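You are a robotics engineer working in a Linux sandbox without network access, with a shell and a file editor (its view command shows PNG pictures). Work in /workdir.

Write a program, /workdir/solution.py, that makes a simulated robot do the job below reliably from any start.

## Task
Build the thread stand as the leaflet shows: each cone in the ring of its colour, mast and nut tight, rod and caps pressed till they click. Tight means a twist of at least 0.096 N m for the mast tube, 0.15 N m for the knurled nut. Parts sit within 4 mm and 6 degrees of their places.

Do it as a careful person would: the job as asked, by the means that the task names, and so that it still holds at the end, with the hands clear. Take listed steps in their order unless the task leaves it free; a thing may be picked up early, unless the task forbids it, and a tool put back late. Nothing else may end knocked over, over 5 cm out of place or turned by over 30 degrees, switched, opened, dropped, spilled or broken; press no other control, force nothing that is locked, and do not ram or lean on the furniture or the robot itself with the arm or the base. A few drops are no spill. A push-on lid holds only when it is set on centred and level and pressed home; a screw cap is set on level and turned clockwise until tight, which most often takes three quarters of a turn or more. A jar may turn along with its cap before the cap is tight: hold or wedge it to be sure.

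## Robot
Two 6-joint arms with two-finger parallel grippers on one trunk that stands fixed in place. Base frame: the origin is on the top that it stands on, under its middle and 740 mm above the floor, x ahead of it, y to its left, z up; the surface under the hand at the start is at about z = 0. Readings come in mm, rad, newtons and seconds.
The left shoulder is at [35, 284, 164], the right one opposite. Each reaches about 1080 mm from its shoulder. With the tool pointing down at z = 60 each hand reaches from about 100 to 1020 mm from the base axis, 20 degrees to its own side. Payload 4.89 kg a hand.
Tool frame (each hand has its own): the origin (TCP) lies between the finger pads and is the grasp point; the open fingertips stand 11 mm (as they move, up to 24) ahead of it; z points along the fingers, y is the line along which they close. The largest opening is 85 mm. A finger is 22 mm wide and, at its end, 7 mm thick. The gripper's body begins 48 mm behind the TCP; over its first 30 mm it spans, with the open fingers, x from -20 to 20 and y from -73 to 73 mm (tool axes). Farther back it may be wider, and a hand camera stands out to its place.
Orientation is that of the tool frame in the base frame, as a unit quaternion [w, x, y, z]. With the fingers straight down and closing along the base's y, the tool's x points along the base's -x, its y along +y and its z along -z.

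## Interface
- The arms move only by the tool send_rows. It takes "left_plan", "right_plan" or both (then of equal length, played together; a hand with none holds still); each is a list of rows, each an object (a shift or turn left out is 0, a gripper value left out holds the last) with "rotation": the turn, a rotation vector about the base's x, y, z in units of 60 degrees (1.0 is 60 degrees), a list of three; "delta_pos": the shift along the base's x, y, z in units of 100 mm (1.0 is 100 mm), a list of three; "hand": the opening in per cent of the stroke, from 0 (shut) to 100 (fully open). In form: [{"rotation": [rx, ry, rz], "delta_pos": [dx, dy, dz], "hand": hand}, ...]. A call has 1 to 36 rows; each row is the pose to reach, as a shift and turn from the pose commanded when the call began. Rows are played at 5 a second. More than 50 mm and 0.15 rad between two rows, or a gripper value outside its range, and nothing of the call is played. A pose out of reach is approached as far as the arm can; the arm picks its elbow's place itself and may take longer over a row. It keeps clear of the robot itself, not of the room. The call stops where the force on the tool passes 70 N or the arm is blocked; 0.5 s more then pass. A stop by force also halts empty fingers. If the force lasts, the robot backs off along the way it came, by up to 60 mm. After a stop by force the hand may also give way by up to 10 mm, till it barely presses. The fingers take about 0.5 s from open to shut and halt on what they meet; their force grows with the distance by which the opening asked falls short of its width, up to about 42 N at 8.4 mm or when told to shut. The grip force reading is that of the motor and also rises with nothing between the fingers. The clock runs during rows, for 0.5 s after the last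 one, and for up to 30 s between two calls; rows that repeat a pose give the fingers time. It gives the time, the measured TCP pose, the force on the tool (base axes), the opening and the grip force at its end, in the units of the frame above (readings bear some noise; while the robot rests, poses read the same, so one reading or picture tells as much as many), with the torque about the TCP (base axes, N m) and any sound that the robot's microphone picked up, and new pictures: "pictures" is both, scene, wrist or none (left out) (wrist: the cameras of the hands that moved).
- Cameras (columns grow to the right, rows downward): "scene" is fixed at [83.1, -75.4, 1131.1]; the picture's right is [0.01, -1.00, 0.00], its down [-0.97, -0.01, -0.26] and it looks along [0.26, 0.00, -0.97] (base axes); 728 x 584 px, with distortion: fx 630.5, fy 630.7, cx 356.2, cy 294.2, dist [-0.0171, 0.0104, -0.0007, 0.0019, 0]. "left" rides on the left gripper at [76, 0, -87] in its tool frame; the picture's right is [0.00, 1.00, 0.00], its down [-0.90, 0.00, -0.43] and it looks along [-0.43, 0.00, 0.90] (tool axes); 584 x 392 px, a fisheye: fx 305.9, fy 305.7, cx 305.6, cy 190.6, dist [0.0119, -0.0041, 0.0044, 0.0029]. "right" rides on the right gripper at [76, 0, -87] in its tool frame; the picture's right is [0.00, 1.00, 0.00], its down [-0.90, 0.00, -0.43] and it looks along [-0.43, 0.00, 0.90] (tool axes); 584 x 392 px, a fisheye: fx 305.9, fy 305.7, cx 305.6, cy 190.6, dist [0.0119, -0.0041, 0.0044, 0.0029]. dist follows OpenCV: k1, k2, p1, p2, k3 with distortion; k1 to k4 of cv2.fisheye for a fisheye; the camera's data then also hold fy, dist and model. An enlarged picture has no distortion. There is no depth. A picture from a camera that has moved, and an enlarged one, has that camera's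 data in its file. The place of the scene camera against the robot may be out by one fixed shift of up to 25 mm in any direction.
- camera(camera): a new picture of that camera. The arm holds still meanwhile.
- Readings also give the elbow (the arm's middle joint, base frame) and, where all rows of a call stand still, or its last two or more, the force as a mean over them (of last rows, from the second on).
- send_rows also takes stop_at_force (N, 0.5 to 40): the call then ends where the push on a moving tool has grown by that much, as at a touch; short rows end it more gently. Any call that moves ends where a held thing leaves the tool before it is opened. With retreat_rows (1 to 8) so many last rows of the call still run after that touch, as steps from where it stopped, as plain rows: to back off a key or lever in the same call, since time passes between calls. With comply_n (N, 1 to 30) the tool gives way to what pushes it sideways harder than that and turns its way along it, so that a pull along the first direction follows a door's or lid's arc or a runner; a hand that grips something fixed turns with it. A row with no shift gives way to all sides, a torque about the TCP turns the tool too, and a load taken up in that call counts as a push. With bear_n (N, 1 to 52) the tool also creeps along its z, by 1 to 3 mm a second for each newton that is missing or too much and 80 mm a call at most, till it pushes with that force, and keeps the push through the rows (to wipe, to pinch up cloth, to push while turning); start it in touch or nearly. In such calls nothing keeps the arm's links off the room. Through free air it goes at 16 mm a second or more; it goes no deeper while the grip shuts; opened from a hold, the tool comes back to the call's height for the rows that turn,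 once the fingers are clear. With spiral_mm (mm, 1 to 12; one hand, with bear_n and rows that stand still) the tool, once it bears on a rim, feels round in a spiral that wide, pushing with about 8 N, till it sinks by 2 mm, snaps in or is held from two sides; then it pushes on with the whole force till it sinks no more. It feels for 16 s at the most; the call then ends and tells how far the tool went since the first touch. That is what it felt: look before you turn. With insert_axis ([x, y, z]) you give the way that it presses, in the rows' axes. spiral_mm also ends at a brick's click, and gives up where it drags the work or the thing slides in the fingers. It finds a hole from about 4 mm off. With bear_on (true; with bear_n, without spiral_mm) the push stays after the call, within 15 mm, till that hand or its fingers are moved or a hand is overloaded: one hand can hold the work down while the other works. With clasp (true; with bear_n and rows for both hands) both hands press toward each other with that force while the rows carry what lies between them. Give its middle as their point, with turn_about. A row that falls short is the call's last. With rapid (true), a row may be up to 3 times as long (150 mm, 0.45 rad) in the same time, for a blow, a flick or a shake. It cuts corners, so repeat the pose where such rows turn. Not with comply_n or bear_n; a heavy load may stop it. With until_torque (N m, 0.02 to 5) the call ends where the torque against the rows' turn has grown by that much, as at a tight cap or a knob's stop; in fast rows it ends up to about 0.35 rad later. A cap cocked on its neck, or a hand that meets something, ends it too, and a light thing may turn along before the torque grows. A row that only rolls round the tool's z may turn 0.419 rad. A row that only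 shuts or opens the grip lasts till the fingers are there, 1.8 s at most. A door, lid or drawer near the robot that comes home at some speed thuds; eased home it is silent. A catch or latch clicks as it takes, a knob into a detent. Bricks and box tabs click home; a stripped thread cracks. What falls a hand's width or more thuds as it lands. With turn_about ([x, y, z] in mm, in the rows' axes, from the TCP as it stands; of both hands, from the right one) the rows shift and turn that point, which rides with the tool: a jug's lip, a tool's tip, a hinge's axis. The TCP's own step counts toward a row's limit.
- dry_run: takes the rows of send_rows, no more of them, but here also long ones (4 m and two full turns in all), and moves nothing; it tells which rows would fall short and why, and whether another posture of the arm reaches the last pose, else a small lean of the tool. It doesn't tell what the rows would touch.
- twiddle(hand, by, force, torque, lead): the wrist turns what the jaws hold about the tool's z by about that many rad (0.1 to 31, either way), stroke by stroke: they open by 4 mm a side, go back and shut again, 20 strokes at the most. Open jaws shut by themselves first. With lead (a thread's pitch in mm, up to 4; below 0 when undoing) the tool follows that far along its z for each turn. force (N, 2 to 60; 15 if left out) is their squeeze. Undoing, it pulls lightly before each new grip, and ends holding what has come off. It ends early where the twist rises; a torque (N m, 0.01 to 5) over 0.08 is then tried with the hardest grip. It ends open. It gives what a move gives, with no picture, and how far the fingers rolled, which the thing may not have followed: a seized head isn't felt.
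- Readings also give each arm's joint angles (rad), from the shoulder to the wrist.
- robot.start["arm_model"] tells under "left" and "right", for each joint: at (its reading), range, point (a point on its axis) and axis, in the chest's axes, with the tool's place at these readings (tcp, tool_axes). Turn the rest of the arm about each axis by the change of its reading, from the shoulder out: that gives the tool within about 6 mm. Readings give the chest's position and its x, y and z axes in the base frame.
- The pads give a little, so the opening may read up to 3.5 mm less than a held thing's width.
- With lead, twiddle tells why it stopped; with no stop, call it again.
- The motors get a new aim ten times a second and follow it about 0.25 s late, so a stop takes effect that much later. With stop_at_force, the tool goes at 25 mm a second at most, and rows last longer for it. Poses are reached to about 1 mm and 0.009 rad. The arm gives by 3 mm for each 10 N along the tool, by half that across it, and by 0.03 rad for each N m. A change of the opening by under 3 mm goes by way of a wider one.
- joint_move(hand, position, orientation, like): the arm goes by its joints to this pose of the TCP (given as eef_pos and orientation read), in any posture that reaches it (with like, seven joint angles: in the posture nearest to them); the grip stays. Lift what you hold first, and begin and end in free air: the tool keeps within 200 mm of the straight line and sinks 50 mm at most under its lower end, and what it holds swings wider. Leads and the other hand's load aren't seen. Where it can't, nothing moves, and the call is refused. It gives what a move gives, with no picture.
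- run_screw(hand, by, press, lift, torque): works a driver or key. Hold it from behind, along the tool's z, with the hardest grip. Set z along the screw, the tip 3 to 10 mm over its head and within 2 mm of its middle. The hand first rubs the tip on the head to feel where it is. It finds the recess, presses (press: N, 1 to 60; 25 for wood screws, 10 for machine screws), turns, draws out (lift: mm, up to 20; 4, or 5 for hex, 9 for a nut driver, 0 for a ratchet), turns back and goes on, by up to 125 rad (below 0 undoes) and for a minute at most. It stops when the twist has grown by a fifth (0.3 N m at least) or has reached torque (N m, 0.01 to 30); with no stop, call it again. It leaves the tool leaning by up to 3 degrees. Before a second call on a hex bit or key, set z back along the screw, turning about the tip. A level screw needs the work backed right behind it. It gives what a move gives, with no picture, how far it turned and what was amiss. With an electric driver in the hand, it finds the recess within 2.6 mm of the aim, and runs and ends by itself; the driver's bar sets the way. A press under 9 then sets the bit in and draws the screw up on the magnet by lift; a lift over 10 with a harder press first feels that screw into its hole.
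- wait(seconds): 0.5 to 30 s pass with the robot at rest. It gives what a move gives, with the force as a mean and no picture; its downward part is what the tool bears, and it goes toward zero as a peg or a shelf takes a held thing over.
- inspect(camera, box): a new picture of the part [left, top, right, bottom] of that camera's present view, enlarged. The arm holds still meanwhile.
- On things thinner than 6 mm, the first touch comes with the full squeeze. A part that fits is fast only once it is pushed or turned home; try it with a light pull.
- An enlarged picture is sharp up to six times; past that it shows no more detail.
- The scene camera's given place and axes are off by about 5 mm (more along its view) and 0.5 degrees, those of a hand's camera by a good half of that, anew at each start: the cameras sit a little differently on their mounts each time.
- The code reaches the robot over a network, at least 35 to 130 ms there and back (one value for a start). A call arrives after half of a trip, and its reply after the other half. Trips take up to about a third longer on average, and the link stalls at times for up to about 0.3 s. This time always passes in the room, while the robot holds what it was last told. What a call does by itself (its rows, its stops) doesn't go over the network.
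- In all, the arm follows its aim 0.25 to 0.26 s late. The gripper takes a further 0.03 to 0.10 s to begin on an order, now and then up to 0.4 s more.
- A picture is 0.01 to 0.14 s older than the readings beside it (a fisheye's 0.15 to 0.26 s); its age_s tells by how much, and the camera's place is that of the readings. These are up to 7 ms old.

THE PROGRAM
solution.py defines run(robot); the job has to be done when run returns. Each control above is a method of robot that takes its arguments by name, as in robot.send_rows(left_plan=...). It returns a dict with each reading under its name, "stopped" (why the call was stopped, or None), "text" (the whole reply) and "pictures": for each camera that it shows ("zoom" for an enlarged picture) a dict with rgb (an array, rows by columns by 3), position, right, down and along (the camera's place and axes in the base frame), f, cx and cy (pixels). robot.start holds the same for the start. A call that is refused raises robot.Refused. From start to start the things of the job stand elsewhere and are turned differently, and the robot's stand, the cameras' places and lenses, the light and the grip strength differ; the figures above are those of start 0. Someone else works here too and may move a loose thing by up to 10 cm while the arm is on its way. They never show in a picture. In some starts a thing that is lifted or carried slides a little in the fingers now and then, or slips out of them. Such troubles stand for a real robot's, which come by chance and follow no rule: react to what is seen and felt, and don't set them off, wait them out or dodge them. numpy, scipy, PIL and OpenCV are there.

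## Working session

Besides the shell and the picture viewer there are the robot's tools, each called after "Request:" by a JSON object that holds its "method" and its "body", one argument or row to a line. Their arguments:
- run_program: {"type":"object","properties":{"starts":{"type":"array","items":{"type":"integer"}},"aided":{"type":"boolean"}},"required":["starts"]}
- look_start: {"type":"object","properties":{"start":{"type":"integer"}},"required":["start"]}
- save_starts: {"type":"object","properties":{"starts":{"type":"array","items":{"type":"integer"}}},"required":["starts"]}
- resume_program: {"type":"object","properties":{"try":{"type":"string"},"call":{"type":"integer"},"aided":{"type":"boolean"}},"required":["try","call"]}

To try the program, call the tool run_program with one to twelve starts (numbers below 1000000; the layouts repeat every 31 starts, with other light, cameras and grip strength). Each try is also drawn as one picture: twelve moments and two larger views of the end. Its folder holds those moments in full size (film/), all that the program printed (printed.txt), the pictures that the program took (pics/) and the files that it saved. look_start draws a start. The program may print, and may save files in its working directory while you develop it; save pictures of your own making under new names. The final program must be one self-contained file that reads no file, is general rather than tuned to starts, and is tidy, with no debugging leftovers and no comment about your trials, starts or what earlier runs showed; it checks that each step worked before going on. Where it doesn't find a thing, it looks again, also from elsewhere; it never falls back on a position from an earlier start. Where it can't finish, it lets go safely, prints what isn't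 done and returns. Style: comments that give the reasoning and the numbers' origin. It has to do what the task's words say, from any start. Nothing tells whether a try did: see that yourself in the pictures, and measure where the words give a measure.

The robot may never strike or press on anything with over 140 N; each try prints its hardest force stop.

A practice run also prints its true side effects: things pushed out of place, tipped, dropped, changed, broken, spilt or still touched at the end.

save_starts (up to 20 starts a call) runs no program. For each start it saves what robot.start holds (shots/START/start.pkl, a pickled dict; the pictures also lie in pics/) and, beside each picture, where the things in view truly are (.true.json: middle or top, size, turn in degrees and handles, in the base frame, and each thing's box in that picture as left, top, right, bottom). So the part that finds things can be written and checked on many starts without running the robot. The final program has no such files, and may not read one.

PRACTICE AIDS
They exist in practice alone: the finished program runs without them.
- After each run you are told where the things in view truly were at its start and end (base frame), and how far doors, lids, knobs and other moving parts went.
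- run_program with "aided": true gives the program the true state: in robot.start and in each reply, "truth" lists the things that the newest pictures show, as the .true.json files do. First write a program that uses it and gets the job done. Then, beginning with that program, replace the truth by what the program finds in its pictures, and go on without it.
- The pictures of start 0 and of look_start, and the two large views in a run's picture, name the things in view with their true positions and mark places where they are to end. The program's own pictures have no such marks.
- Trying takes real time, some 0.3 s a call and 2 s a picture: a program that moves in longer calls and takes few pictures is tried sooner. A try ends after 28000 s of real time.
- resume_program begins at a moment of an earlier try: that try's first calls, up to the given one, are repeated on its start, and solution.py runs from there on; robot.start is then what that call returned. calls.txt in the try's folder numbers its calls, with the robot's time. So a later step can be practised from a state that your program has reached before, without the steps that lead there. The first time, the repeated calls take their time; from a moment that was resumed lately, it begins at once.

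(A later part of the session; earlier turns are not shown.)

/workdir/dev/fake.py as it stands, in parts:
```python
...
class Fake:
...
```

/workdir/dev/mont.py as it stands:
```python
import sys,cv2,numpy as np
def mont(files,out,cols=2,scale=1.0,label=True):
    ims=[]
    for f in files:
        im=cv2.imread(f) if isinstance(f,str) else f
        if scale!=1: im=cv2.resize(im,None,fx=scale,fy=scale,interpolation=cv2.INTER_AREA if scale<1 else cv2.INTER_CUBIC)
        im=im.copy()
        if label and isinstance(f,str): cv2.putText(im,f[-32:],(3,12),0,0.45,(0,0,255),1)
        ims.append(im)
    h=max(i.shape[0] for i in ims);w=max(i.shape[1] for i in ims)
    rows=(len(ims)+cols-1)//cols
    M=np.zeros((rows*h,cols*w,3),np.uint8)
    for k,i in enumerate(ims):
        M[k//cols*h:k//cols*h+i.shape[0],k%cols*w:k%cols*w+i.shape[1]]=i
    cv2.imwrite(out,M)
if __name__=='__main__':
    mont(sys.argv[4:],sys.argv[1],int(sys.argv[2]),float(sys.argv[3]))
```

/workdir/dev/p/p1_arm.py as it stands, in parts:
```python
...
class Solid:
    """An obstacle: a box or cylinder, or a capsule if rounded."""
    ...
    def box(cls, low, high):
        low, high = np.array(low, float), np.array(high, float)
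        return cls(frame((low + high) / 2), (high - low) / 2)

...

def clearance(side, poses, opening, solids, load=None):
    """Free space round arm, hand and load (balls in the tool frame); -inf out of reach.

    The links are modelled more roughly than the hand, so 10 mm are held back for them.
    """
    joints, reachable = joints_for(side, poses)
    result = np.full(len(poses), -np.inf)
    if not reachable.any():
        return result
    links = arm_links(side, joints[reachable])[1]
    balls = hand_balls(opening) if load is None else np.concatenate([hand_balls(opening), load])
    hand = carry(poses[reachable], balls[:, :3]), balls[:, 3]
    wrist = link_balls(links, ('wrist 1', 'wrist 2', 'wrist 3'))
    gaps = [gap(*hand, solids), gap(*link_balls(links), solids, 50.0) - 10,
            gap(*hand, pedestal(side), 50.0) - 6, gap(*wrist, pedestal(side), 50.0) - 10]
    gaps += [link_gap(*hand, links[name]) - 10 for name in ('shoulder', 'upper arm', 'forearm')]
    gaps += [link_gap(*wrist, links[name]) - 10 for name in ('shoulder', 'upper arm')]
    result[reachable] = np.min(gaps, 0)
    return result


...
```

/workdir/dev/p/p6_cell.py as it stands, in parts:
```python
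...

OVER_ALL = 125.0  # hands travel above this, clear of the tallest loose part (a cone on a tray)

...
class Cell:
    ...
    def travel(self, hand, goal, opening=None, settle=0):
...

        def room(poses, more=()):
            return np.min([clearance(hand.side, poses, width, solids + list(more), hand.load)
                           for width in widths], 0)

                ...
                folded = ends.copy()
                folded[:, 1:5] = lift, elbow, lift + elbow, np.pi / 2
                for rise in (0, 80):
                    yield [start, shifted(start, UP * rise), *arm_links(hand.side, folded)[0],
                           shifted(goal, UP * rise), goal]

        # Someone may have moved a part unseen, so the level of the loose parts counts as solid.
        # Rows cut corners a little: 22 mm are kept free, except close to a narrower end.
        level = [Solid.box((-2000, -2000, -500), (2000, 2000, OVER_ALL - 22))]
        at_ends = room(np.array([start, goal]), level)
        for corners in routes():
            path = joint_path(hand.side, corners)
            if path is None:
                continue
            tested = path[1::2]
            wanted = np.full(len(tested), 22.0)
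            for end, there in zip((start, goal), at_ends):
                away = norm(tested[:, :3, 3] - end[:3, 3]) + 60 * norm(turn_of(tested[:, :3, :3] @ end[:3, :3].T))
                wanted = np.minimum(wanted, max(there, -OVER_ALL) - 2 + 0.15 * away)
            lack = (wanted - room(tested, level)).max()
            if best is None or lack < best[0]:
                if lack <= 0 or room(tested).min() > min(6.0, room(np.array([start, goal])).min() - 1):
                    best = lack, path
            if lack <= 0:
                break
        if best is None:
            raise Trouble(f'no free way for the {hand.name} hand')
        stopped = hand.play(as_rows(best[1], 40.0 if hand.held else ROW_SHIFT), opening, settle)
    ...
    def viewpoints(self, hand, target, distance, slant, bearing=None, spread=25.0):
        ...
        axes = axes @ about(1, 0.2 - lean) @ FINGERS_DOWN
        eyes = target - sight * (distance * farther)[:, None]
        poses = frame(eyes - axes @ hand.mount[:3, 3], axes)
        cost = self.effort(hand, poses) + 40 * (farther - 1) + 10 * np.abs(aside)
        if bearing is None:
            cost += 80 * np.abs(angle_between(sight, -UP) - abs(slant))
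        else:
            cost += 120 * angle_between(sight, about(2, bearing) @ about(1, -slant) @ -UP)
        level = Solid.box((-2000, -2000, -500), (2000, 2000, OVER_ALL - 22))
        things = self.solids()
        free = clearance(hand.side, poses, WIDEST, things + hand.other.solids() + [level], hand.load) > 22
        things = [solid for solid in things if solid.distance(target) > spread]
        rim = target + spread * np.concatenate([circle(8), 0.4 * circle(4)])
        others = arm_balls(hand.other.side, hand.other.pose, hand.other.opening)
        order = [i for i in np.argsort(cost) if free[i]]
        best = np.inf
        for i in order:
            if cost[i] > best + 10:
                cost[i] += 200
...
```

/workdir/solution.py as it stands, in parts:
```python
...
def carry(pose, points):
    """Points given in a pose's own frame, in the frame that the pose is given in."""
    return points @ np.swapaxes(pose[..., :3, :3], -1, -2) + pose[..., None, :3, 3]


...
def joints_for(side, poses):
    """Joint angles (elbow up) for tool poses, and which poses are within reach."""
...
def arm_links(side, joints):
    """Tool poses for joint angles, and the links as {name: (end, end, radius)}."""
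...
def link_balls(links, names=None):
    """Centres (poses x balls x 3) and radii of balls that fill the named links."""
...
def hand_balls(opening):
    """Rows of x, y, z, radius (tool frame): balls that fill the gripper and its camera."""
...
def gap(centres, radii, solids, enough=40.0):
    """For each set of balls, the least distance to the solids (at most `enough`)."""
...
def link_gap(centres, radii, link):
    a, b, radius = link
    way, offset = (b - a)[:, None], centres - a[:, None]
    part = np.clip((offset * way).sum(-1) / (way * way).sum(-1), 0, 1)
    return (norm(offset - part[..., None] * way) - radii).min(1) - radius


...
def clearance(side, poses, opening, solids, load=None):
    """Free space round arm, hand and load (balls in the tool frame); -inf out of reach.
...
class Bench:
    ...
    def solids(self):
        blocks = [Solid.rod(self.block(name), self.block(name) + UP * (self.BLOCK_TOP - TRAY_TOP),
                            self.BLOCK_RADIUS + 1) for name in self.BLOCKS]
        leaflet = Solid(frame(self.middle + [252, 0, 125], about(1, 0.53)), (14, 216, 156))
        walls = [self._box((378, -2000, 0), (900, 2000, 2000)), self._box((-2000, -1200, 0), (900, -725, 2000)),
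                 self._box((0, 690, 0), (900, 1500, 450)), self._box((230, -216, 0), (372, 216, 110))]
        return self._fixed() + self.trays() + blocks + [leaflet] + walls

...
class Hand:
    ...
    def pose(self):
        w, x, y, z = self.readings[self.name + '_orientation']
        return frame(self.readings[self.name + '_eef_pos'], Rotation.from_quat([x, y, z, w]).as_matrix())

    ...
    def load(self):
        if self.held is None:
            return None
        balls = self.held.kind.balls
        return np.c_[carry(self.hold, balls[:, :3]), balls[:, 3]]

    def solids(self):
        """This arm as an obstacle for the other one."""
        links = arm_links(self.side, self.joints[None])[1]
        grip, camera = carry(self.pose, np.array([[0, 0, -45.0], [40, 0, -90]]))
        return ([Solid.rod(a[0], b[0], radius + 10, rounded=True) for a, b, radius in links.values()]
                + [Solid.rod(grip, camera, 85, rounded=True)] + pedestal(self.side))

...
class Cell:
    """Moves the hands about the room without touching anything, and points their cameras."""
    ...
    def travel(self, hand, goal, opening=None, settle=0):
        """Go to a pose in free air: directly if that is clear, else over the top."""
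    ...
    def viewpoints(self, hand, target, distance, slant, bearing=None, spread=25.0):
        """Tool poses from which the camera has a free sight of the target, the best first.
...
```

```bash
cd /workdir; cat dev/survey_run.py dev/fake.py dev/t1.py dev/xlib.py dev/cal.py
```

```text
import sys,pickle,time
def run(robot):
    sys.stdout=open('out.txt','w',buffering=1); t0=time.time()
    c=Cell(robot); data=[]
    def keep(h,v,tag):
        data.append((h.name,tag,dict(v.__dict__)))
        q=joints_for(h.side,h.pose[None])[0][0]
        print(tag,h.name,'eye',v.eye.round(),'aimerr',(h.pose[:3,3]-h.aim[:3,3]).round(1),'ik',abs(q-h.joints).max().round(3),'wall %.0f cpu %.0f'%(time.time()-t0,time.process_time()))
    L,R=c.left,c.right
    v=c.look_at(L,(370,250,0),600,0.1,None,spread=200); keep(L,v,'wide')
    c.bench,s=find_bench([v]); print('bench',c.bench.middle,s)
    yc=c.bench.middle[1]
    B=np.array([t for t in robot.start['truth'] if 'base' in t['name']][0]['centre'][:2]+[16.])
    class Bs:
        def solids(s): return [Solid.rod(B,B+[0,0,130],75),Solid.rod(c.bench.block('mast'),c.bench.block('mast')+[0,0,150],15)]
    c.base=Bs()
    for h in (L,R):
        c.park(h.other)
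        for x,y in ((520,400),(220,400),(200,130),(480,130)):
            keep(h,c.look_at(h,(x,yc+h.side*y,0),520,0.1,225,spread=150),'survey')
        for b,sl,d in ((0,0.55,370),(-2.1*h.side,0.4,370),(0,0,330)):
            keep(h,c.look_at(h,B,d,sl,125,bearing=b,spread=70),'cal')
    pickle.dump((data,robot.start['truth'],c.bench.middle),open('data.pkl','wb'))
# kinematic stand-in for the robot: catches python errors and planning failures without the simulator
import pickle,numpy as np,json
from scipy.spatial.transform import Rotation
class Fake:
    class Refused(Exception): pass
    def __init__(s,S,start):
        s.S=S; s.start=pickle.load(open(f'/workdir/shots/{start}/start.pkl','rb')); s.st={k:v for k,v in s.start.items() if k.startswith(('left_','right_'))}
        s.start['truth']=json.load(open(f'/workdir/shots/{start}/pics/000_scene.true.json'))['things']; s.t=0
        s.mount={h:np.linalg.inv(s.pose(h))@S.View(s.start['pictures'][h],np.zeros(6),None).given for h in ('left','right')}
    def pose(s,h):
        w,x,y,z=s.st[h+'_orientation']; return s.S.frame(s.st[h+'_eef_pos'],Rotation.from_quat([x,y,z,w]).as_matrix())
    def send_rows(s,left_plan=None,right_plan=None,**k):
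        for h,pl in (('left',left_plan),('right',right_plan)):
            if not pl: continue
            d=np.array([[0,0,0]]+[r['delta_pos'] for r in pl])*100; w=np.array([[0,0,0]]+[r['rotation'] for r in pl])*np.pi/3
            assert len(pl)<=36 and np.linalg.norm(np.diff(d,axis=0),axis=1).max()<=50 and np.linalg.norm(np.diff(w,axis=0),axis=1).max()<=.15
            T=s.pose(h); T=s.S.frame(T[:3,3]+d[-1],s.S.rotation(w[-1])@T[:3,:3]); x,y,z,ww=Rotation.from_matrix(T[:3,:3]).as_quat()
            s.st[h+'_eef_pos']=list(T[:3,3]); s.st[h+'_orientation']=[ww,x,y,z]
            s.st[h+'_joint angles']=list(np.insert(s.S.joints_for(1 if h=='left' else -1,T[None])[0][0],2,0))
            for r in pl:
                if 'hand' in r: s.st[h+'_grip_width']=r['hand']*.85
            s.t+=0.6+0.2*len(pl)
        return dict(s.st,stopped=None,time=s.t)
    def pic(s,h):
        T=s.pose(h)@s.mount[h]; return dict(s.start['pictures'][h],position=T[:3,3],right=T[:3,0],down=T[:3,1],along=T[:3,2])
    def camera(s,camera): return {'pictures':{camera:s.pic(camera)}}
    def inspect(s,camera,box): return {'pictures':{'zoom':s.pic(camera)}}
import sys,os,time; sys.path[:0]=['/workdir','/workdir/dev']; os.chdir('/tmp')
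import solution as S; from fake import Fake
for st,yc in ((0,-70),(28,180),(27,-170),(17,130),(10,-170)):
    S.find_bench=lambda v:(S.Bench((367,yc)),1)
    f=Fake(S,st); t=time.time(); S.run(f); sys.stdout=sys.__stdout__; print(st,'sim',f.t,'cpu',time.time()-t)
print(open('out.txt').read())
import numpy as np, time, json, pickle
from scipy.spatial.transform import Rotation as Rot
def Rq(q): return Rot.from_quat([q[1],q[2],q[3],q[0]]).as_matrix()
def rv(v): return Rot.from_rotvec(v).as_matrix()
def logR(R): return Rot.from_matrix(R).as_rotvec()
DOWN=np.diag([-1.,1,-1])
def ori(yaw=0,tilt=0):
    # yaw deg about z; tilt deg: positive swings the fingers forward (away from camera side)
    return rv([0,0,np.radians(yaw)])@rv([0,-np.radians(tilt),0])@DOWN
CAM=np.array([76.,0,-87])
class X:
    def __init__(s,robot):
        s.r=robot; s.last=robot.start; s.log=[]; s.n=0
    def pose(s,h): return np.array(s.last[h+'_eef_pos']),Rq(s.last[h+'_orientation'])
    def call(s,name,**k):
        r=getattr(s.r,name)(**k); s.n+=1
        if 'left_eef_pos' in r or 'right_eef_pos' in r: s.last={**s.last,**r}
        return r
    def brief(s,h,r,tag=''):
        keys=set(r.keys())
        extra=[l for l in r['text'].split('\n') if l.split(':')[0] not in keys or l.startswith('sound')]
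        print(s.n,tag,'t',r.get('time'),r.get(h+'_eef_pos'),'F',r.get(h+'_ft_force'),'M',r.get(h+'_moment'),'w',r.get(h+'_grip_width'),'gf',r.get(h+'_grip_force'),'stop',str(r['stopped'])[:150],extra,{k:v for k,v in r.items() if not k.startswith(('left','right','chest')) and k not in ('text','time','stopped','truth','pictures')})
    def move(s,h,p=None,R=None,g=None,step=45,ang=0.14,hold=0,tag='',quiet=False,**kw):
        p0,R0=s.pose(h)
        dp=np.zeros(3) if p is None else np.array(p,float)-p0
        w=np.zeros(3) if R is None else logR(R@R0.T)
        return s.rel(h,dp,w,g,step,ang,hold,tag,quiet,**kw)
    def rel(s,h,dp=(0,0,0),w=(0,0,0),g=None,step=45,ang=0.14,hold=0,tag='',quiet=False,**kw):
        dp=np.array(dp,float);w=np.array(w,float)
        n=int(max(1,np.ceil(np.linalg.norm(dp)/step),np.ceil(np.linalg.norm(w)/ang)))
        done=0
        while done<n:
            m=min(36-hold,n-done)
            rows=[{'delta_pos':list(dp*(i+1)/n/100),'rotation':list(w*(i+1)/n/(np.pi/3))} for i in range(m)]
            rows+= [dict(rows[-1]) for _ in range(hold)]
            if g is not None:
                for r in rows: r['hand']=float(np.clip(g/85*100,0,100))
            r=s.call('send_rows',**{h+'_plan':rows},**kw); done+=m
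            if r['stopped']: break
        if not quiet or r['stopped']: s.brief(h,r,tag)
        return r
    def fine(s,h,p,R=None,n=2,**k):
        r=s.move(h,p,R,**k)
        for i in range(n):
            if np.linalg.norm(s.pose(h)[0]-p)<0.2: break
            r=s.move(h,p,R,quiet=True)
        return r
    def cam(s,h):
        r=s.call('camera',camera=h); s.log.append((s.n,h,'cam',s.last[h+'_eef_pos'] if h!='scene' else None,s.last[h+'_orientation'] if h!='scene' else None,r.get('truth'))); return r
    def px(s,h,P):
        if h=='scene':
            c=s.scene; Rc=np.array([c['right'],c['down'],c['along']]); v=Rc@(np.array(P)-c['position']); return np.array([c['cx'],c['cy']])+c['f']*v[:2]/v[2],v[2],c['f']
        p,R=s.pose(h); v=R.T@(np.array(P)-p)-CAM
        v=np.array([[0,1,0],[-.9023,0,-.4311],[-.4311,0,.9023]])@v
        r=np.hypot(v[0],v[1]); th=np.arctan2(r,v[2])
        return np.array([305.6,190.6])+305.8*th*(1+.0119*th*th)*v[:2]/max(r,1e-9),np.linalg.norm(v),305.8
    def zoom(s,h,P,rad,tag=''):
        c,d,f=s.px(h,P); k=rad/d*f
        W,H=(728,584) if h=='scene' else (584,392)
        box=[int(max(0,c[0]-k)),int(max(0,c[1]-k)),int(min(W,c[0]+k)),int(min(H,c[1]+k))]
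        r=s.call('inspect',camera=h,box=box); print(s.n,'zoom',tag,box,r['text'][:12])
        s.log.append((s.n,h,tag,s.last.get(h+'_eef_pos'),s.last.get(h+'_orientation'),r.get('truth'))); return r
    def view(s,h,P,dist,yaw,elev,off=0):
        # camera looks at P from dist; elev = angle of the view ray from vertical; off = ray angle above the picture's centre
        R=ori(yaw,elev-25.5+off)
        d=rv([0,0,np.radians(yaw)])@np.array([np.sin(np.radians(elev)),0,-np.cos(np.radians(elev))])
        return np.array(P)-d*dist-R@CAM,R
    def save(s): pickle.dump(s.log,open('log.pkl','wb'))
    def servo(s,h,p,R=None,tol=0.25,tag=''):
        p=np.array(p,float)
        r=s.move(h,p,R,hold=2,quiet=True); es=[]
        for i in range(6):
            q,Rn=s.pose(h); e=p-q; es.append(e.round(1).tolist())
            if np.hypot(*e[:2])<tol and abs(e[2])<0.6 and i: break
            e=e*(0.8 if i else 0)
            rows=[{'delta_pos':list((e+[0,0,3])/100)}]+[{'delta_pos':list(e/100)}]*2
            r=s.call('send_rows',**{h+'_plan':rows})
        s.brief(h,r,tag+' servo '+str(es))
    def grip(s,h,g,tag='grip'): return s.rel(h,g=g,hold=2,tag=tag)
    def pick(s,h,xy,z,R,w,zup=300):
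        s.move(h,[*s.pose(h)[0][:2],zup],quiet=True); s.move(h,[*xy,zup],R,g=w,quiet=True); s.move(h,[*xy,z+35],R,quiet=True); s.servo(h,[*xy,z],R)
        s.grip(h,0); s.rel(h,[0,0,40],step=10,tag='lift'); s.move(h,[*xy,zup],tag='up',hold=2)
import sys
def out(): sys.stdout=open('out.txt','w',buffering=1)
import sys; sys.path.insert(0,'dev')
from vx import *
np.set_printoptions(precision=3,suppress=True,linewidth=150)
fs=sorted(glob.glob('runs/005_start0/pics/*zoom.png'))
S=np.array([[1,1],[-1,1],[-1,-1],[1,-1]])
for h,ff in (('right',fs[:9]),('left',fs[9:])):
    vs=[V(f) for f in ff]
    def cen(x):
        c,s=np.cos(x[2]),np.sin(x[2]); return np.c_[x[:2]+x[4]*S@np.array([[c,s],[-s,c]]),np.full(4,x[3])]
    for usef in (0,1):
      x=np.r_[367,-70,0,12,48,31,38,np.zeros(7)]
      for it in range(3):
        for v in vs: v.corr(x[7:])
        E=[[ringpts(v,c) for c in cen(x)] for v in vs]
        def res(x,vs=vs,E=E):
            o=[]
            for v,e in zip(vs,E):
                v.corr(np.r_[x[7:13],x[13]*usef])
                for c,(a,b) in zip(cen(x),e):
                    o+= [np.linalg.norm(v.hit(a,x[3])-c,axis=1)-x[5],np.linalg.norm(v.hit(b,x[3])-c,axis=1)-x[6]]
            return np.concatenate(o)
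        r=least_squares(res,x,loss='soft_l1',f_scale=0.2,x_scale='jac'); x=r.x
      print(h,x[:7],x[7:10],np.degrees(x[10:13]),x[13],'rms',np.sqrt(np.mean(r.fun**2)),np.median(abs(r.fun)))
      if not usef:
        np.save(f'dev/cal0_{h}.npy',x[7:13])
        for v,e in zip(vs,E):
          q=least_squares(lambda y:res(np.r_[y,x[4:]],[v],[e]),x[:4],loss='soft_l1',f_scale=0.2); print('   ',(q.x-x[:4])*[1,1,57.3,1],np.median(abs(q.fun)).round(3))
```

```bash
cd /workdir; cat > /tmp/d1.py <<'E'
import sys,os,time; sys.path[:0]=['/workdir','/workdir/dev']; os.chdir('/tmp')
import solution as S, numpy as np; from fake import Fake
np.set_printoptions(precision=3,suppress=True,linewidth=150)
f=Fake(S,0); c=S.Cell(f)
for h in c.hands:
    q,ok=S.joints_for(h.side,h.pose[None]); print(q,ok,h.joints)
    p,l=S.arm_links(h.side,q); print(p[0][:3],h.pose[:3])
    balls=S.hand_balls(85); hand=S.carry(h.pose[None],balls[:,:3]),balls[:,3]; wrist=S.link_balls(l,('wrist 1','wrist 2','wrist 3'))
    print([S.link_gap(*hand,l[n]) for n in ('shoulder','upper arm','forearm')],[S.link_gap(*wrist,l[n]) for n in ('shoulder','upper arm')])
    for s in c.solids(): print(S.gap(*hand,[s],500.),S.gap(*S.link_balls(l),[s],500.))
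    print(S.clearance(h.side,h.pose[None],85,c.solids()))
print(f.start['arm_model']['left'])
E
python3 /tmp/d1.py; ls start0/pics; cat shots/0/pics/000_scene.true.json | head -60
```

```text
[[0.18  0.106 1.482 1.588 1.571 0.18 ]] [ True] [0.18  0.105 1.482 1.588 1.571 0.18 ]
[[ -1.    0.    0.  564.1]
 [ -0.    1.    0.  192. ]
 [  0.    0.   -1.  337.8]] [[ -1.    0.    0.  564.1]
 [  0.    1.    0.  192. ]
 [  0.    0.   -1.  337.8]]
[array([447.806]), array([350.996]), array([122.318])] [array([486.731]), array([279.025])]
[326.815] [103.]
[500.] [170.35]
[500.] [176.411]
[500.] [188.734]
[141.9] [139.9]
[66.641] [176.779]
[40.]
[[-0.131  0.116  1.633  1.748  1.571 -0.131]] [ True] [-0.133  0.115  1.634  1.749  1.571 -0.133]
[[  -1.    -0.     0.   607.8]
 [  -0.     1.    -0.  -357.2]
 [   0.    -0.    -1.   275. ]] [[  -1.     0.     0.   607.8]
 [   0.     1.     0.  -357.2]
 [   0.     0.    -1.   275. ]]
[array([416.301]), array([352.672]), array([122.318])] [array([442.716]), array([278.407])]
[264.015] [103.]
[500.] [182.352]
[500.] [175.97]
[500.] [204.011]
[98.2] [96.2]
[-0.985] [111.]
[-0.985]
{'at': [0.18029, 0.10524, 0.0, 1.48266, 1.58842, 1.57045, 0.18047], 'range': [[-2.96706, 2.96706], [-1.65806, 1.95477], [0.0, 0.0], [0.03491, 2.86234], [-1.15192, 4.76475], [-2.96706, 2.96706], [-3.05433, 3.05433]], 'point': [[60.0, 420.0, 0.0], [35.3, 284.2, 0.0], [35.3, 284.2, 0.0], [102.7, 405.1, 422.7], [488.3, 334.9, 416.0], [465.5, 209.9, 416.0], [563.9, 192.0, 316.0]], 'axis': [[0.0, 0.0, -1.0], [0.1792, 0.9838, 0.0], [0.0, 0.0, 0.0], [0.1792, 0.9838, 0.0], [-0.1792, -0.9838, 0.0], [0.9838, -0.1792, 0.0004], [-0.0004, 0.0004, 1.0]], 'slides': [False, False, False, False, False, False, False], 'tcp': [564.0, 191.9, 174.0], 'tool_axes': [[-1.0, -0.0002, -0.0004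], [-0.0002, 1.0, -0.0004], [0.0004, -0.0004, -1.0]]}
000_left.json
000_left.png
000_right.json
000_right.png
000_scene.json
000_scene.png
{"time_s": 0.0, "things": [{"name": "thread stand base", "centre": [367.0, -70.0, 71.0], "size": [184.0, 184.0, 142.0], "yaw": -90.0, "tilt": 0, "foot_top_z": [0.0, 142.0], "box": [308, 260, 410, 359]}, {"name": "felt pad", "centre": [509.0, 397.0, 6.0], "size": [56.0, 53.0, 12.0], "yaw": 0.0, "tilt": 0, "foot_top_z": [0.0, 12.0], "box": [99, 219, 130, 249]}, {"name": "cone holder", "centre": [524.0, -491.0, 24.0], "size": [42.0, 42.0, 38.0], "yaw": -10.0, "tilt": 17, "foot_top_z": [-1.0, 49.0], "box": [570, 215, 596, 242]}, {"name": "thread cone", "centre": [134.0, 179.0, 23.0], "size": [56.0, 53.0, 100.0], "yaw": 58.0, "tilt": 94, "foot_top_z": [-15.0, 62.0], "box": [194, 404, 240, 468]}, {"name": "felt pad", "centre": [374.0, 84.0, 14.0], "size": [56.0, 53.0, 12.0], "yaw": -16.0, "tilt": 0, "foot_top_z": [8.0, 20.0], "box": [259, 288, 290, 319]}, {"name": "cone holder", "centre": [156.0, -302.0, 19.0], "size": [42.0, 42.0, 38.0], "yaw": 66.0, "tilt": 0, "foot_top_z": [0.0, 38.0], "box": [478, 415, 504, 433]}, {"name": "thread cone", "centre": [472.0, 142.0, 58.0], "size": [56.0, 53.0, 100.0], "yaw": 77.0, "tilt": 0, "foot_top_z": [8.0, 108.0], "box": [226, 226, 262, 268]}, {"name": "felt pad", "centre": [383.0, 423.0, 6.0], "size": [56.0, 53.0, 12.0], "yaw": -98.0, "tilt": 0, "foot_top_z": [0.0, 12.0], "box": [77, 283, 109, 314]}, {"name": "cone holder", "centre": [395.0, -410.0, 27.0], "size": [42.0, 42.0, 38.0], "yaw": -31.0, "tilt": 0, "foot_top_z": [8.0, 46.0], "box": [532, 283, 558, 307]}, {"name": "thread cone", "centre": [347.0, 234.0, 58.0], "size": [56.0, 53.0, 100.0], "yaw": 60.0, "tilt": 0, "foot_top_z": [8.0, 108.0], "box":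 [167, 294, 208, 333]}, {"name": "felt pad", "centre": [176.0, 349.0, 6.0], "size": [56.0, 53.0, 12.0], "yaw": -121.0, "tilt": 0, "foot_top_z": [0.0, 12.0], "box": [104, 396, 138, 429]}, {"name": "cone holder", "centre": [308.0, -303.0, 27.0], "size": [42.0, 42.0, 38.0], "yaw": 83.0, "tilt": 0, "foot_top_z": [8.0, 46.0], "box": [476, 329, 501, 353]}, {"name": "thread cone", "centre": [647.0, 213.0, 50.0], "size": [56.0, 53.0, 100.0], "yaw": 88.0, "tilt": 0, "foot_top_z": [0.0, 100.0], "box": [194, 138, 231, 183]}, {"name": "thread guide", "centre": [135.0, -163.0, 8.0], "size": [113.0, 113.0, 16.0], "yaw": -74.0, "tilt": 0, "foot_top_z": [0.0, 16.0], "box": [374, 401, 450, 478]}, {"name": "spool cap", "centre": [223.0, -51.0, 9.0], "size": [36.0, 36.0, 18.0], "yaw": -23.0, "tilt": 0, "foot_top_z": [0.0, 19.0], "box": [338, 378, 358, 398]}, {"name": "spool cap", "centre": [480.0, -572.0, 9.0], "size": [36.0, 36.0, 18.0], "yaw": 60.0, "tilt": 0, "foot_top_z": [0.0, 19.0], "box": [615, 245, 635, 264]}]}
```

View /workdir/start0/pics/000_scene.png

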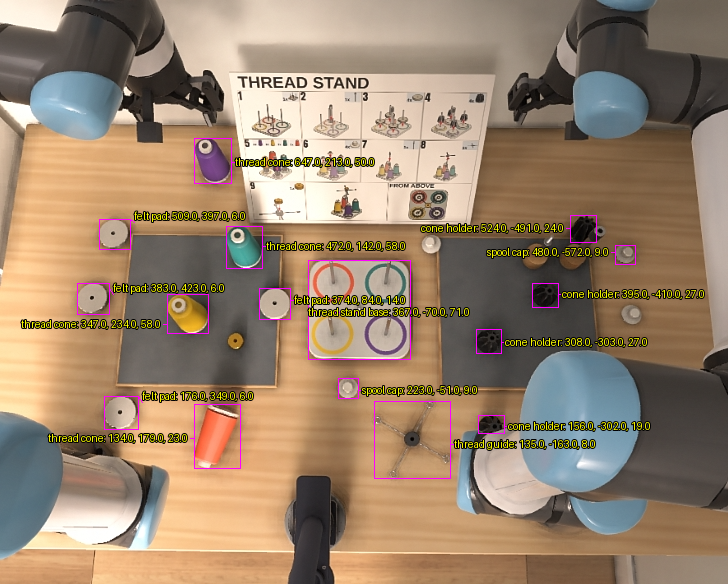

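```bash
cd /workdir; cat > /tmp/d1.py <<'E'
import sys,os,time; sys.path[:0]=['/workdir','/workdir/dev']; os.chdir('/tmp')
import solution as S, numpy as np; from fake import Fake
np.set_printoptions(precision=3,suppress=True,linewidth=150)
f=Fake(S,0); c=S.Cell(f); L=c.left
t=time.time(); v=c.viewpoints(L,np.array([370,250,0.]),600,0.1,None,200); print(len(v),time.time()-t)
if len(v): print(v[0]); c.travel(L,v[0],85,2)
print([S.clearance(1,L.pose[None],85,[s]) for s in L.other.solids()])
E
python3 /tmp/d1.py
```

```text
0 0.037587881088256836
[array([40.]), array([40.]), array([40.]), array([40.]), array([40.]), array([40.]), array([40.]), array([40.]), array([40.]), array([40.])]
```

```bash
cd /workdir; python3 - <<'E'
import re
p='dev/p/p1_arm.py'; s=open(p).read()
s=s.replace("def clearance(side, poses, opening, solids, load=None):","def clearance(side, poses, opening, solids, load=None, floor=-np.inf):")
s=s.replace("""    The links are modelled more roughly than the hand, so 10 mm are held back for them.
""","""    The links are modelled more roughly than the hand, so 10 mm are held back for them.
    `floor` is a level that counts as solid for the hand and its load.
""")
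s=s.replace("""    gaps = [gap(*hand, solids), gap(*link_balls(links), solids, 50.0) - 10,
""","""    gaps = [gap(*hand, solids), gap(*link_balls(links), solids, 50.0) - 10,
            (hand[0][..., 2] - hand[1]).min(1) - floor,
""")
open(p,'w').write(s)
p='dev/p/p6_cell.py'; s=open(p).read()
s=s.replace("OVER_ALL = 125.0  # hands travel above this, clear of the tallest loose part (a cone on a tray)","OVER_ALL = 108.0  # the top of the tallest loose part, a cone on a tray")
s=s.replace("""        def room(poses, more=()):
            return np.min([clearance(hand.side, poses, width, solids + list(more), hand.load)
                           for width in widths], 0)""","""        def room(poses, floor=-np.inf):
            return np.min([clearance(hand.side, poses, width, solids, hand.load, floor) for width in widths], 0)""")
s=s.replace("""        level = [Solid.box((-2000, -2000, -500), (2000, 2000, OVER_ALL - 22))]
        at_ends = room(np.array([start, goal]), level)""","""        at_ends = room(np.array([start, goal]), OVER_ALL)""")
s=s.replace("room(tested, level)","room(tested, OVER_ALL)")
s=s.replace("""        level = Solid.box((-2000, -2000, -500), (2000, 2000, OVER_ALL - 22))
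""","")
s=s.replace("things + hand.other.solids() + [level], hand.load) > 22","things + hand.other.solids(), hand.load, OVER_ALL) > 22")
open(p,'w').write(s)
E
cat dev/p/p[0-6]*.py dev/survey_run.py > solution.py; python3 dev/t1.py
```

```text
0 sim 47.199999999999996 cpu 1.118257761001587
28 sim 55.20000000000001 cpu 1.5886790752410889
27 sim 47.199999999999996 cpu 1.1347191333770752
17 sim 48.20000000000001 cpu 1.149146318435669
10 sim 46.39999999999999 cpu 1.2094168663024902
wide left eye [310. 250. 597.] aimerr [0. 0. 0.] ik 0.0 wall 0 cpu 6
bench [ 367. -170.    0.] 1
survey left eye [470. 217. 517.] aimerr [0. 0. 0.] ik 0.0 wall 0 cpu 6
survey left eye [272. 230. 517.] aimerr [0. 0. 0.] ik 0.0 wall 0 cpu 6
survey left eye [252. -40. 517.] aimerr [0. 0. 0.] ik 0.0 wall 0 cpu 6
survey left eye [435. -66. 517.] aimerr [0. 0. 0.] ik 0.0 wall 0 cpu 6
cal left eye [ 234. -160.  331.] aimerr [0. 0. 0.] ik 0.0 wall 0 cpu 6
cal left eye [498. -34. 357.] aimerr [0. 0. 0.] ik 0.0 wall 1 cpu 6
cal left eye [ 427. -160.  346.] aimerr [0. 0. 0.] ik 0.0 wall 1 cpu 6
survey right eye [ 483. -533.  517.] aimerr [0. 0. 0.] ik 0.0 wall 1 cpu 6
survey right eye [ 257. -607.  517.] aimerr [0. 0. 0.] ik 0.0 wall 1 cpu 6
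survey right eye [ 245. -274.  517.] aimerr [0. 0. 0.] ik 0.0 wall 1 cpu 6
survey right eye [ 443. -337.  517.] aimerr [0. 0. 0.] ik 0.0 wall 1 cpu 6
cal right eye [ 234. -160.  331.] aimerr [0. 0. 0.] ik 0.0 wall 1 cpu 6
cal right eye [ 498. -286.  357.] aimerr [0. 0. 0.] ik 0.0 wall 1 cpu 7
cal right eye [ 427. -160.  346.] aimerr [0. 0. 0.] ik 0.0 wall 1 cpu 7
```

Request:
{"method": "run_program", "body": {
  "starts": [1,5,13,15],
  "aided": true
}}

```text
start 1: the program ran to its end; ended at 48 s after 32 calls; force stops 0; side effects: none; picture: runs/014_start1/film.png
truly, at the start (base frame, mm): thread stand base middle [402.0, -149.0, 71.0], turned -177.0 degrees; felt pad middle [248.0, 333.0, 6.0], turned 106.0 degrees; cone holder middle [223.0, -162.0, 19.0], turned -164.0 degrees; thread cone middle [391.0, 0.0, 58.0], turned -14.0 degrees; felt pad middle [159.0, 158.0, 6.0], turned 74.0 degrees; cone holder middle [403.0, -284.0, 19.0], turned -3.0 degrees; thread cone middle [575.0, 96.0, 50.0], turned -84.0 degrees; felt pad middle [647.0, 238.0, 6.0], turned -52.0 degrees; cone holder middle [404.0, -686.0, 19.0], turned -104.0 degrees; thread cone middle [346.0, 338.0, 50.0], turned -114.0 degrees; felt pad middle [112.0, -97.0, 6.0], turned 84.0 degrees; cone holder middle [222.0, -697.0, 19.0], turned 111.0 degrees; thread cone middle [267.0, 47.0, 58.0], turned 81.0 degrees; thread guide middle [447.0, -388.0, 16.0], turned 90.0 degrees; spool cap middle [134.0, -536.0, 9.0], turned 94.0 degrees; spool cap middle [216.0, -233.0, 9.0], turned -15.0 degrees
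truly, at the end (base frame, mm): thread stand base middle [402.0, -149.0, 71.0], turned -177.0 degrees; felt pad middle [248.0, 333.0, 6.0], turned 106.0 degrees; cone holder middle [223.0, -162.0, 19.0], turned -164.0 degrees; thread cone middle [391.0, 0.0, 58.0], turned -14.0 degrees; felt pad middle [159.0, 158.0, 6.0], turned 74.0 degrees; cone holder middle [403.0, -284.0, 19.0], turned -3.0 degrees; thread cone middle [575.0, 96.0, 50.0], turned -84.0 degrees; felt pad middle [647.0, 238.0, 6.0], turned -52.0 degrees; cone holder middle [404.0, -686.0, 19.0], turned -104.0 degrees; thread cone middle [346.0, 338.0, 50.0], turned -114.0 degrees; felt pad middle [112.0, -97.0, 6.0], turned 84.0 degrees; cone holder middle [222.0, -697.0, 19.0], turned 111.0 degrees; thread cone middle [267.0, 47.0, 58.0], turned 81.0 degrees; thread guide middle [447.0, -388.0, 16.0], turned 90.0 degrees; spool cap middle [134.0, -536.0, 9.0], turned 94.0 degrees; spool cap middle [216.0, -233.0, 9.0], turned -15.0 degrees

start 5: the program ran to its end; ended at 52 s after 32 calls; force stops 0; side effects: none; picture: runs/014_start5/film.png
truly, at the start (base frame, mm): thread stand base middle [393.0, 58.0, 71.0], turned -83.0 degrees; felt pad middle [275.0, 242.0, 14.0], turned 14.0 degrees; cone holder middle [333.0, -434.0, 19.0], turned 124.0 degrees; thread cone middle [400.0, 328.0, 58.0], turned 96.0 degrees; felt pad middle [161.0, 259.0, 6.0], turned -52.0 degrees; cone holder middle [223.0, -267.0, 27.0], turned -110.0 degrees; thread cone middle [465.0, 144.0, 39.0], turned -16.0 degrees; cone holder middle [604.0, -210.0, 19.0], turned 87.0 degrees; thread cone middle [591.0, 441.0, 50.0], turned -87.0 degrees; felt pad middle [231.0, 366.0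, 14.0], turned -87.0 degrees; cone holder middle [570.0, -330.0, 19.0], turned -177.0 degrees; thread cone middle [357.0, 470.0, 58.0], turned 92.0 degrees; thread guide middle [447.0, -138.0, 16.0], turned 90.0 degrees; spool cap middle [209.0, 3.0, 9.0], turned -84.0 degrees; spool cap middle [427.0, -431.0, 9.0], turned 170.0 degrees; spool cap middle [210.0, -437.0, 9.0], turned -24.0 degrees
truly, at the end (base frame, mm): thread stand base middle [393.0, 58.0, 71.0], turned -83.0 degrees; felt pad middle [275.0, 242.0, 14.0], turned 14.0 degrees; cone holder middle [333.0, -434.0, 19.0], turned 124.0 degrees; thread cone middle [400.0, 328.0, 58.0], turned 96.0 degrees; felt pad middle [161.0, 259.0, 6.0], turned -52.0 degrees; cone holder middle [223.0, -267.0, 27.0], turned -110.0 degrees; thread cone middle [465.0, 144.0, 39.0], turned -16.0 degrees; felt pad middle [213.0, 510.0, 12.0], turned 150.0 degrees; cone holder middle [604.0, -210.0, 19.0], turned 87.0 degrees; thread cone middle [591.0, 441.0, 50.0], turned -87.0 degrees; felt pad middle [231.0, 366.0, 14.0], turned -87.0 degrees; cone holder middle [570.0, -330.0, 19.0], turned -177.0 degrees; thread cone middle [357.0, 470.0, 58.0], turned 92.0 degrees; thread guide middle [447.0, -138.0, 16.0], turned 90.0 degrees; spool cap middle [209.0, 3.0, 9.0], turned -84.0 degrees; spool cap middle [427.0, -431.0, 9.0], turned 170.0 degrees

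start 13: the program ran to its end; ended at 53 s after 32 calls; force stops 0; side effects: none; picture: runs/014_start13/film.png
truly, at the start (base frame, mm): thread stand base middle [401.0, 42.0, 71.0], turned -84.0 degrees; felt pad middle [373.0, 338.0, 14.0], turned -167.0 degrees; cone holder middle [345.0, -343.0, 27.0], turned 141.0 degrees; thread cone middle [494.0, 517.0, 50.0], turned -122.0 degrees; felt pad middle [601.0, 343.0, 6.0], turned -45.0 degrees; cone holder middle [300.0, -232.0, 27.0], turned -8.0 degrees; thread cone middle [484.0, 199.0, 58.0], turned 146.0 degrees; felt pad middle [187.0, 253.0, 6.0], turned -97.0 degrees; cone holder middle [174.0, -178.0, 19.0], turned -146.0 degrees; thread cone middle [283.0, 484.0, 55.0], turned 92.0 degrees; felt pad middle [192.0, 469.0, 6.0], turned 43.0 degrees; cone holder middle [276.0, -352.0, 27.0], turned -11.0 degrees; thread cone middle [112.0, 108.0, 50.0], turned 24.0 degrees; thread guide middle [447.0, -188.0, 16.0], turned 90.0 degrees; spool cap middle [165.0, -26.0, 9.0], turned -123.0 degrees; spool cap middle [369.0, -417.0, 14.0], turned -81.0 degrees
truly, at the end (base frame, mm): thread stand base middle [401.0, 42.0, 71.0], turned -84.0 degrees; felt pad middle [373.0, 338.0, 14.0], turned -167.0 degrees; cone holder middle [345.0, -343.0, 27.0], turned 141.0 degrees; thread cone middle [494.0, 517.0, 50.0], turned -122.0 degrees; felt pad middle [601.0, 343.0, 6.0], turned -45.0 degrees; cone holder middle [300.0, -232.0, 27.0], turned -8.0 degrees; thread cone middle [484.0, 199.0, 58.0], turned 146.0 degrees; felt pad middle [187.0, 253.0, 6.0], turned -97.0 degrees; cone holder middle [174.0, -178.0, 19.0], turned -146.0 degrees; thread cone middle [283.0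, 484.0, 55.0], turned 92.0 degrees; felt pad middle [192.0, 469.0, 6.0], turned 43.0 degrees; cone holder middle [276.0, -352.0, 27.0], turned -11.0 degrees; thread cone middle [112.0, 108.0, 50.0], turned 24.0 degrees; thread guide middle [447.0, -188.0, 16.0], turned 90.0 degrees; spool cap middle [165.0, -26.0, 9.0], turned -123.0 degrees; spool cap middle [369.0, -417.0, 14.0], turned -81.0 degrees

start 15: the program ran to its end; ended at 51 s after 32 calls; force stops 0; side effects: none; picture: runs/014_start15/film.png
truly, at the start (base frame, mm): thread stand base middle [341.0, 121.0, 71.0], turned -91.0 degrees; felt pad middle [435.0, 273.0, 14.0], turned -77.0 degrees; cone holder middle [220.0, -342.0, 19.0], turned -130.0 degrees; thread cone middle [667.0, 414.0, 50.0], turned 141.0 degrees; felt pad middle [476.0, 642.0, 6.0], turned 121.0 degrees; cone holder middle [528.0, -340.0, 19.0], turned 9.0 degrees; thread cone middle [274.0, 633.0, 50.0], turned -131.0 degrees; felt pad middle [95.0, 202.0, 6.0], turned 42.0 degrees; cone holder middle [565.0, -150.0, 19.0], turned 19.0 degrees; thread cone middle [199.0, 430.0, 54.0], turned -68.0 degrees; felt pad middle [193.0, 226.0, 6.0], turned 87.0 degrees; cone holder middle [614.0, -272.0, 19.0], turned 175.0 degrees; thread cone middle [480.0, 379.0, 58.0], turned 26.0 degrees; thread guide middle [447.0, -88.0, 16.0], turned 90.0 degrees; spool cap middle [281.0, -5.0, 15.0], turned -176.0 degrees; spool cap middle [123.0, -265.0, 9.0], turned 61.0 degrees
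truly, at the end (base frame, mm): thread stand base middle [341.0, 121.0, 71.0], turned -91.0 degrees; felt pad middle [435.0, 273.0, 14.0], turned -77.0 degrees; cone holder middle [220.0, -342.0, 19.0], turned -130.0 degrees; thread cone middle [667.0, 414.0, 50.0], turned 141.0 degrees; felt pad middle [476.0, 642.0, 6.0], turned 121.0 degrees; cone holder middle [528.0, -340.0, 19.0], turned 9.0 degrees; thread cone middle [274.0, 633.0, 50.0], turned -131.0 degrees; felt pad middle [95.0, 202.0, 6.0], turned 42.0 degrees; cone holder middle [565.0, -150.0, 19.0], turned 19.0 degrees; thread cone middle [199.0, 430.0, 54.0], turned -68.0 degrees; felt pad middle [193.0, 226.0, 6.0], turned 87.0 degrees; cone holder middle [614.0, -272.0, 19.0], turned 175.0 degrees; thread cone middle [480.0, 379.0, 58.0], turned 26.0 degrees; thread guide middle [447.0, -88.0, 16.0], turned 90.0 degrees; spool cap middle [281.0, -5.0, 15.0], turned -176.0 degrees; spool cap middle [123.0, -265.0, 9.0], turned 61.0 degrees
```

```bash
cd /workdir/runs; ls; for d in 01[4-7]*; do echo $d; ls -l --time-style=full-iso $d/out.txt; head -3 $d/out.txt; tail -1 $d/out.txt; done; cat 014*/out.txt
```

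```text
003_start0
004_start0
005_start0
006_start0
007_start0
008_start0
009_start0
010_start0
011_start0
012_start0
013_start0
014_start1
014_start13
014_start15
014_start5
014_start1
-rw-r--r-- 1 agent agent 1243 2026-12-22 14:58:39.037602041 +0000 014_start1/out.txt
wide left eye [308. 249. 598.] aimerr [-1.1 -1.1  0.7] ik 0.001 wall 4 cpu 0
bench [ 363. -174.    0.] 0.7847592
survey left eye [471. 213. 517.] aimerr [ 0.4  1.  -0.2] ik 0.001 wall 11 cpu 1
cal right eye [ 400. -147.  345.] aimerr [-0.5  1.5 -0. ] ik 0.002 wall 62 cpu 2
014_start13
-rw-r--r-- 1 agent agent 1226 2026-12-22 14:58:44.049602280 +0000 014_start13/out.txt
wide left eye [430. 250. 597.] aimerr [-0.1  0.3 -0. ] ik 0.001 wall 4 cpu 0
bench [366.  27.   0.] 0.88967425
survey left eye [468. 427. 517.] aimerr [-0.2 -0.5 -0.3] ik 0.001 wall 11 cpu 1
cal right eye [401.  44. 346.] aimerr [-0.9  0.9  0.2] ik 0.002 wall 67 cpu 2
014_start15
-rw-r--r-- 1 agent agent 1225 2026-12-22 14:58:39.613602068 +0000 014_start15/out.txt
wide left eye [428. 248. 595.] aimerr [-0.7 -1.1 -0.9] ik 0.001 wall 4 cpu 0
bench [366. 126.   0.] 0.6976143
survey left eye [469. 526. 516.] aimerr [ 0.2 -0.2 -0.7] ik 0.001 wall 10 cpu 1
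cal right eye [342. 122. 346.] aimerr [ 0.3 -0.1 -0. ] ik 0.002 wall 62 cpu 2
014_start5
-rw-r--r-- 1 agent agent 1220 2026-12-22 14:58:41.357602152 +0000 014_start5/out.txt
wide left eye [427. 265. 598.] aimerr [-0.3 -0.4  0.8] ik 0.001 wall 4 cpu 0
bench [369.  78.   0.] 0.86916596
survey left eye [468. 466. 519.] aimerr [-1.1  0.7  0.8] ik 0.001 wall 11 cpu 1
cal right eye [390.  58. 348.] aimerr [-0.9  0.4  1. ] ik 0.001 wall 64 cpu 2
wide left eye [308. 249. 598.] aimerr [-1.1 -1.1  0.7] ik 0.001 wall 4 cpu 0
bench [ 363. -174.    0.] 0.7847592
survey left eye [471. 213. 517.] aimerr [ 0.4  1.  -0.2] ik 0.001 wall 11 cpu 1
survey left eye [272. 227. 516.] aimerr [-0.2  0.6 -0.6] ik 0.001 wall 14 cpu 1
survey left eye [252. -44. 519.] aimerr [-0.2  0.1  1.2] ik 0.002 wall 18 cpu 1
survey left eye [436. -70. 514.] aimerr [ 1.1  0.3 -2.1] ik 0.001 wall 21 cpu 1
cal left eye [ 209. -148.  333.] aimerr [0.  0.8 0.9] ik 0.001 wall 24 cpu 1
cal left eye [472. -24. 357.] aimerr [-1.   0.1  0.7] ik 0.002 wall 28 cpu 1
cal left eye [ 403. -148.  346.] aimerr [0.8 0.4 0.7] ik 0.001 wall 31 cpu 1
survey right eye [ 484. -539.  517.] aimerr [ 0.4 -0.5  0. ] ik 0.002 wall 37 cpu 1
survey right eye [ 256. -612.  517.] aimerr [-0.5 -0.7  0.2] ik 0.001 wall 41 cpu 1
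survey right eye [ 245. -278.  516.] aimerr [ 0.7 -0.4 -0.9] ik 0.002 wall 46 cpu 1
survey right eye [ 442. -342.  517.] aimerr [-0.8 -1.1 -0.4] ik 0.001 wall 49 cpu 1
cal right eye [ 210. -149.  332.] aimerr [ 0.7 -0.4  0.2] ik 0.003 wall 53 cpu 2
cal right eye [ 472. -273.  357.] aimerr [ 0.3  0.3 -0.2] ik 0.001 wall 57 cpu 2
cal right eye [ 400. -147.  345.] aimerr [-0.5  1.5 -0. ] ik 0.002 wall 62 cpu 2
wide left eye [430. 250. 597.] aimerr [-0.1  0.3 -0. ] ik 0.001 wall 4 cpu 0
bench [366.  27.   0.] 0.88967425
survey left eye [468. 427. 517.] aimerr [-0.2 -0.5 -0.3] ik 0.001 wall 11 cpu 1
survey left eye [271. 428. 517.] aimerr [-0.8  0.4 -0.4] ik 0.001 wall 14 cpu 1
survey left eye [156. 183. 519.] aimerr [0.7 0.5 0.8] ik 0.002 wall 18 cpu 1
survey left eye [445. 193. 518.] aimerr [ 1.  -0.4  0.3] ik 0.003 wall 22 cpu 1
cal left eye [207.  42. 330.] aimerr [-0.7 -0.4 -1.1] ik 0.001 wall 25 cpu 2
cal left eye [472. 168. 357.] aimerr [-0.1  0.  -0.1] ik 0.002 wall 29 cpu 2
cal left eye [400.  43. 347.] aimerr [-0.1  0.4  0.9] ik 0.002 wall 34 cpu 2
survey right eye [ 483. -337.  517.] aimerr [ 0.5 -0.9 -0. ] ik 0.002 wall 41 cpu 2
survey right eye [ 272. -373.  518.] aimerr [-0.   0.4  0.2] ik 0.001 wall 46 cpu 2
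survey right eye [ 156. -128.  517.] aimerr [ 0.8  0.2 -0.2] ik 0.001 wall 50 cpu 2
survey right eye [ 444. -140.  515.] aimerr [-0.  -0.2 -1.4] ik 0.002 wall 54 cpu 2
cal right eye [208.  42. 333.] aimerr [-0.4 -0.1  0.6] ik 0.001 wall 57 cpu 2
cal right eye [472. -83. 357.] aimerr [0.1 0.1 0.3] ik 0.002 wall 62 cpu 2
cal right eye [401.  44. 346.] aimerr [-0.9  0.9  0.2] ik 0.002 wall 67 cpu 2
wide left eye [428. 248. 595.] aimerr [-0.7 -1.1 -0.9] ik 0.001 wall 4 cpu 0
bench [366. 126.   0.] 0.6976143
survey left eye [469. 526. 516.] aimerr [ 0.2 -0.2 -0.7] ik 0.001 wall 10 cpu 1
survey left eye [271. 527. 518.] aimerr [-0.9  0.5  0.9] ik 0.002 wall 14 cpu 1
survey left eye [163. 293. 517.] aimerr [-0.   0.2 -0.1] ik 0.002 wall 17 cpu 1
survey left eye [468. 307. 516.] aimerr [ 1.2  1.3 -0.5] ik 0.002 wall 21 cpu 1
cal left eye [147. 121. 332.] aimerr [-0.3  0.1  0.6] ik 0.001 wall 25 cpu 1
cal left eye [412. 246. 355.] aimerr [ 0.6 -0.2 -1.1] ik 0.002 wall 29 cpu 1
cal left eye [341. 120. 346.] aimerr [ 0.1 -0.2  0.5] ik 0.003 wall 32 cpu 1
survey right eye [ 474. -248.  517.] aimerr [ 0.3 -0.  -0.3] ik 0.002 wall 39 cpu 1
survey right eye [ 268. -273.  519.] aimerr [-2.6  0.7  1. ] ik 0.001 wall 43 cpu 1
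survey right eye [252.  -5. 515.] aimerr [ 0.4 -0.4 -1.4] ik 0.002 wall 47 cpu 1
survey right eye [436.  19. 516.] aimerr [ 1.2 -1.4 -0.7] ik 0.001 wall 50 cpu 1
cal right eye [150. 123. 332.] aimerr [ 1.2  1.4 -0.3] ik 0.003 wall 54 cpu 1
cal right eye [410.  -4. 358.] aimerr [-1.5 -0.4  1.1] ik 0.003 wall 58 cpu 2
cal right eye [342. 122. 346.] aimerr [ 0.3 -0.1 -0. ] ik 0.002 wall 62 cpu 2
wide left eye [427. 265. 598.] aimerr [-0.3 -0.4  0.8] ik 0.001 wall 4 cpu 0
bench [369.  78.   0.] 0.86916596
survey left eye [468. 466. 519.] aimerr [-1.1  0.7  0.8] ik 0.001 wall 11 cpu 1
survey left eye [397. 528. 484.] aimerr [ 0.2 -0.8 -1.1] ik 0.002 wall 16 cpu 1
survey left eye [245. 235. 518.] aimerr [0.3 0.8 0. ] ik 0.002 wall 19 cpu 1
survey left eye [443. 173. 519.] aimerr [-0.3  0.8  1.1] ik 0.002 wall 22 cpu 1
cal left eye [202.  56. 333.] aimerr [ 1.4 -1.   1.2] ik 0.001 wall 25 cpu 1
cal left eye [464. 183. 357.] aimerr [-0.1  0.2  0.1] ik 0.002 wall 30 cpu 2
cal left eye [392.  59. 345.] aimerr [-0.1  0.8 -1.1] ik 0.002 wall 33 cpu 2
survey right eye [ 476. -296.  519.] aimerr [0.2 0.5 0.9] ik 0.001 wall 40 cpu 2
survey right eye [ 269. -309.  515.] aimerr [-0.2 -0.3 -1.8] ik 0.002 wall 44 cpu 2
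survey right eye [162. -86. 517.] aimerr [-0.4  1.4 -0.3] ik 0.001 wall 48 cpu 2
survey right eye [454. -99. 519.] aimerr [ 1.4 -1.4  1.4] ik 0.001 wall 52 cpu 2
cal right eye [198.  58. 330.] aimerr [-1.1  0.1 -0.6] ik 0.001 wall 55 cpu 2
cal right eye [461. -68. 358.] aimerr [-0.6 -0.3  0.4] ik 0.002 wall 60 cpu 2
cal right eye [390.  58. 348.] aimerr [-0.9  0.4  1. ] ik 0.001 wall 64 cpu 2
```

```bash
cd /workdir; ls runs/014_start5/pics/*.png; python3 dev/mont.py v/a.png 4 0.8 $(ls runs/014_start5/pics/*.png | grep -v 000_); ls v | head -30
```

```text
runs/014_start5/pics/000_left.png
runs/014_start5/pics/000_right.png
runs/014_start5/pics/000_scene.png
runs/014_start5/pics/002_left.png
runs/014_start5/pics/006_zoom.png
runs/014_start5/pics/009_zoom.png
runs/014_start5/pics/011_zoom.png
runs/014_start5/pics/014_zoom.png
runs/014_start5/pics/016_zoom.png
runs/014_start5/pics/019_zoom.png
runs/014_start5/pics/021_zoom.png
runs/014_start5/pics/025_zoom.png
runs/014_start5/pics/028_zoom.png
runs/014_start5/pics/030_zoom.png
runs/014_start5/pics/033_zoom.png
runs/014_start5/pics/035_zoom.png
runs/014_start5/pics/038_zoom.png
runs/014_start5/pics/040_zoom.png
a.png
b.png
c.png
```

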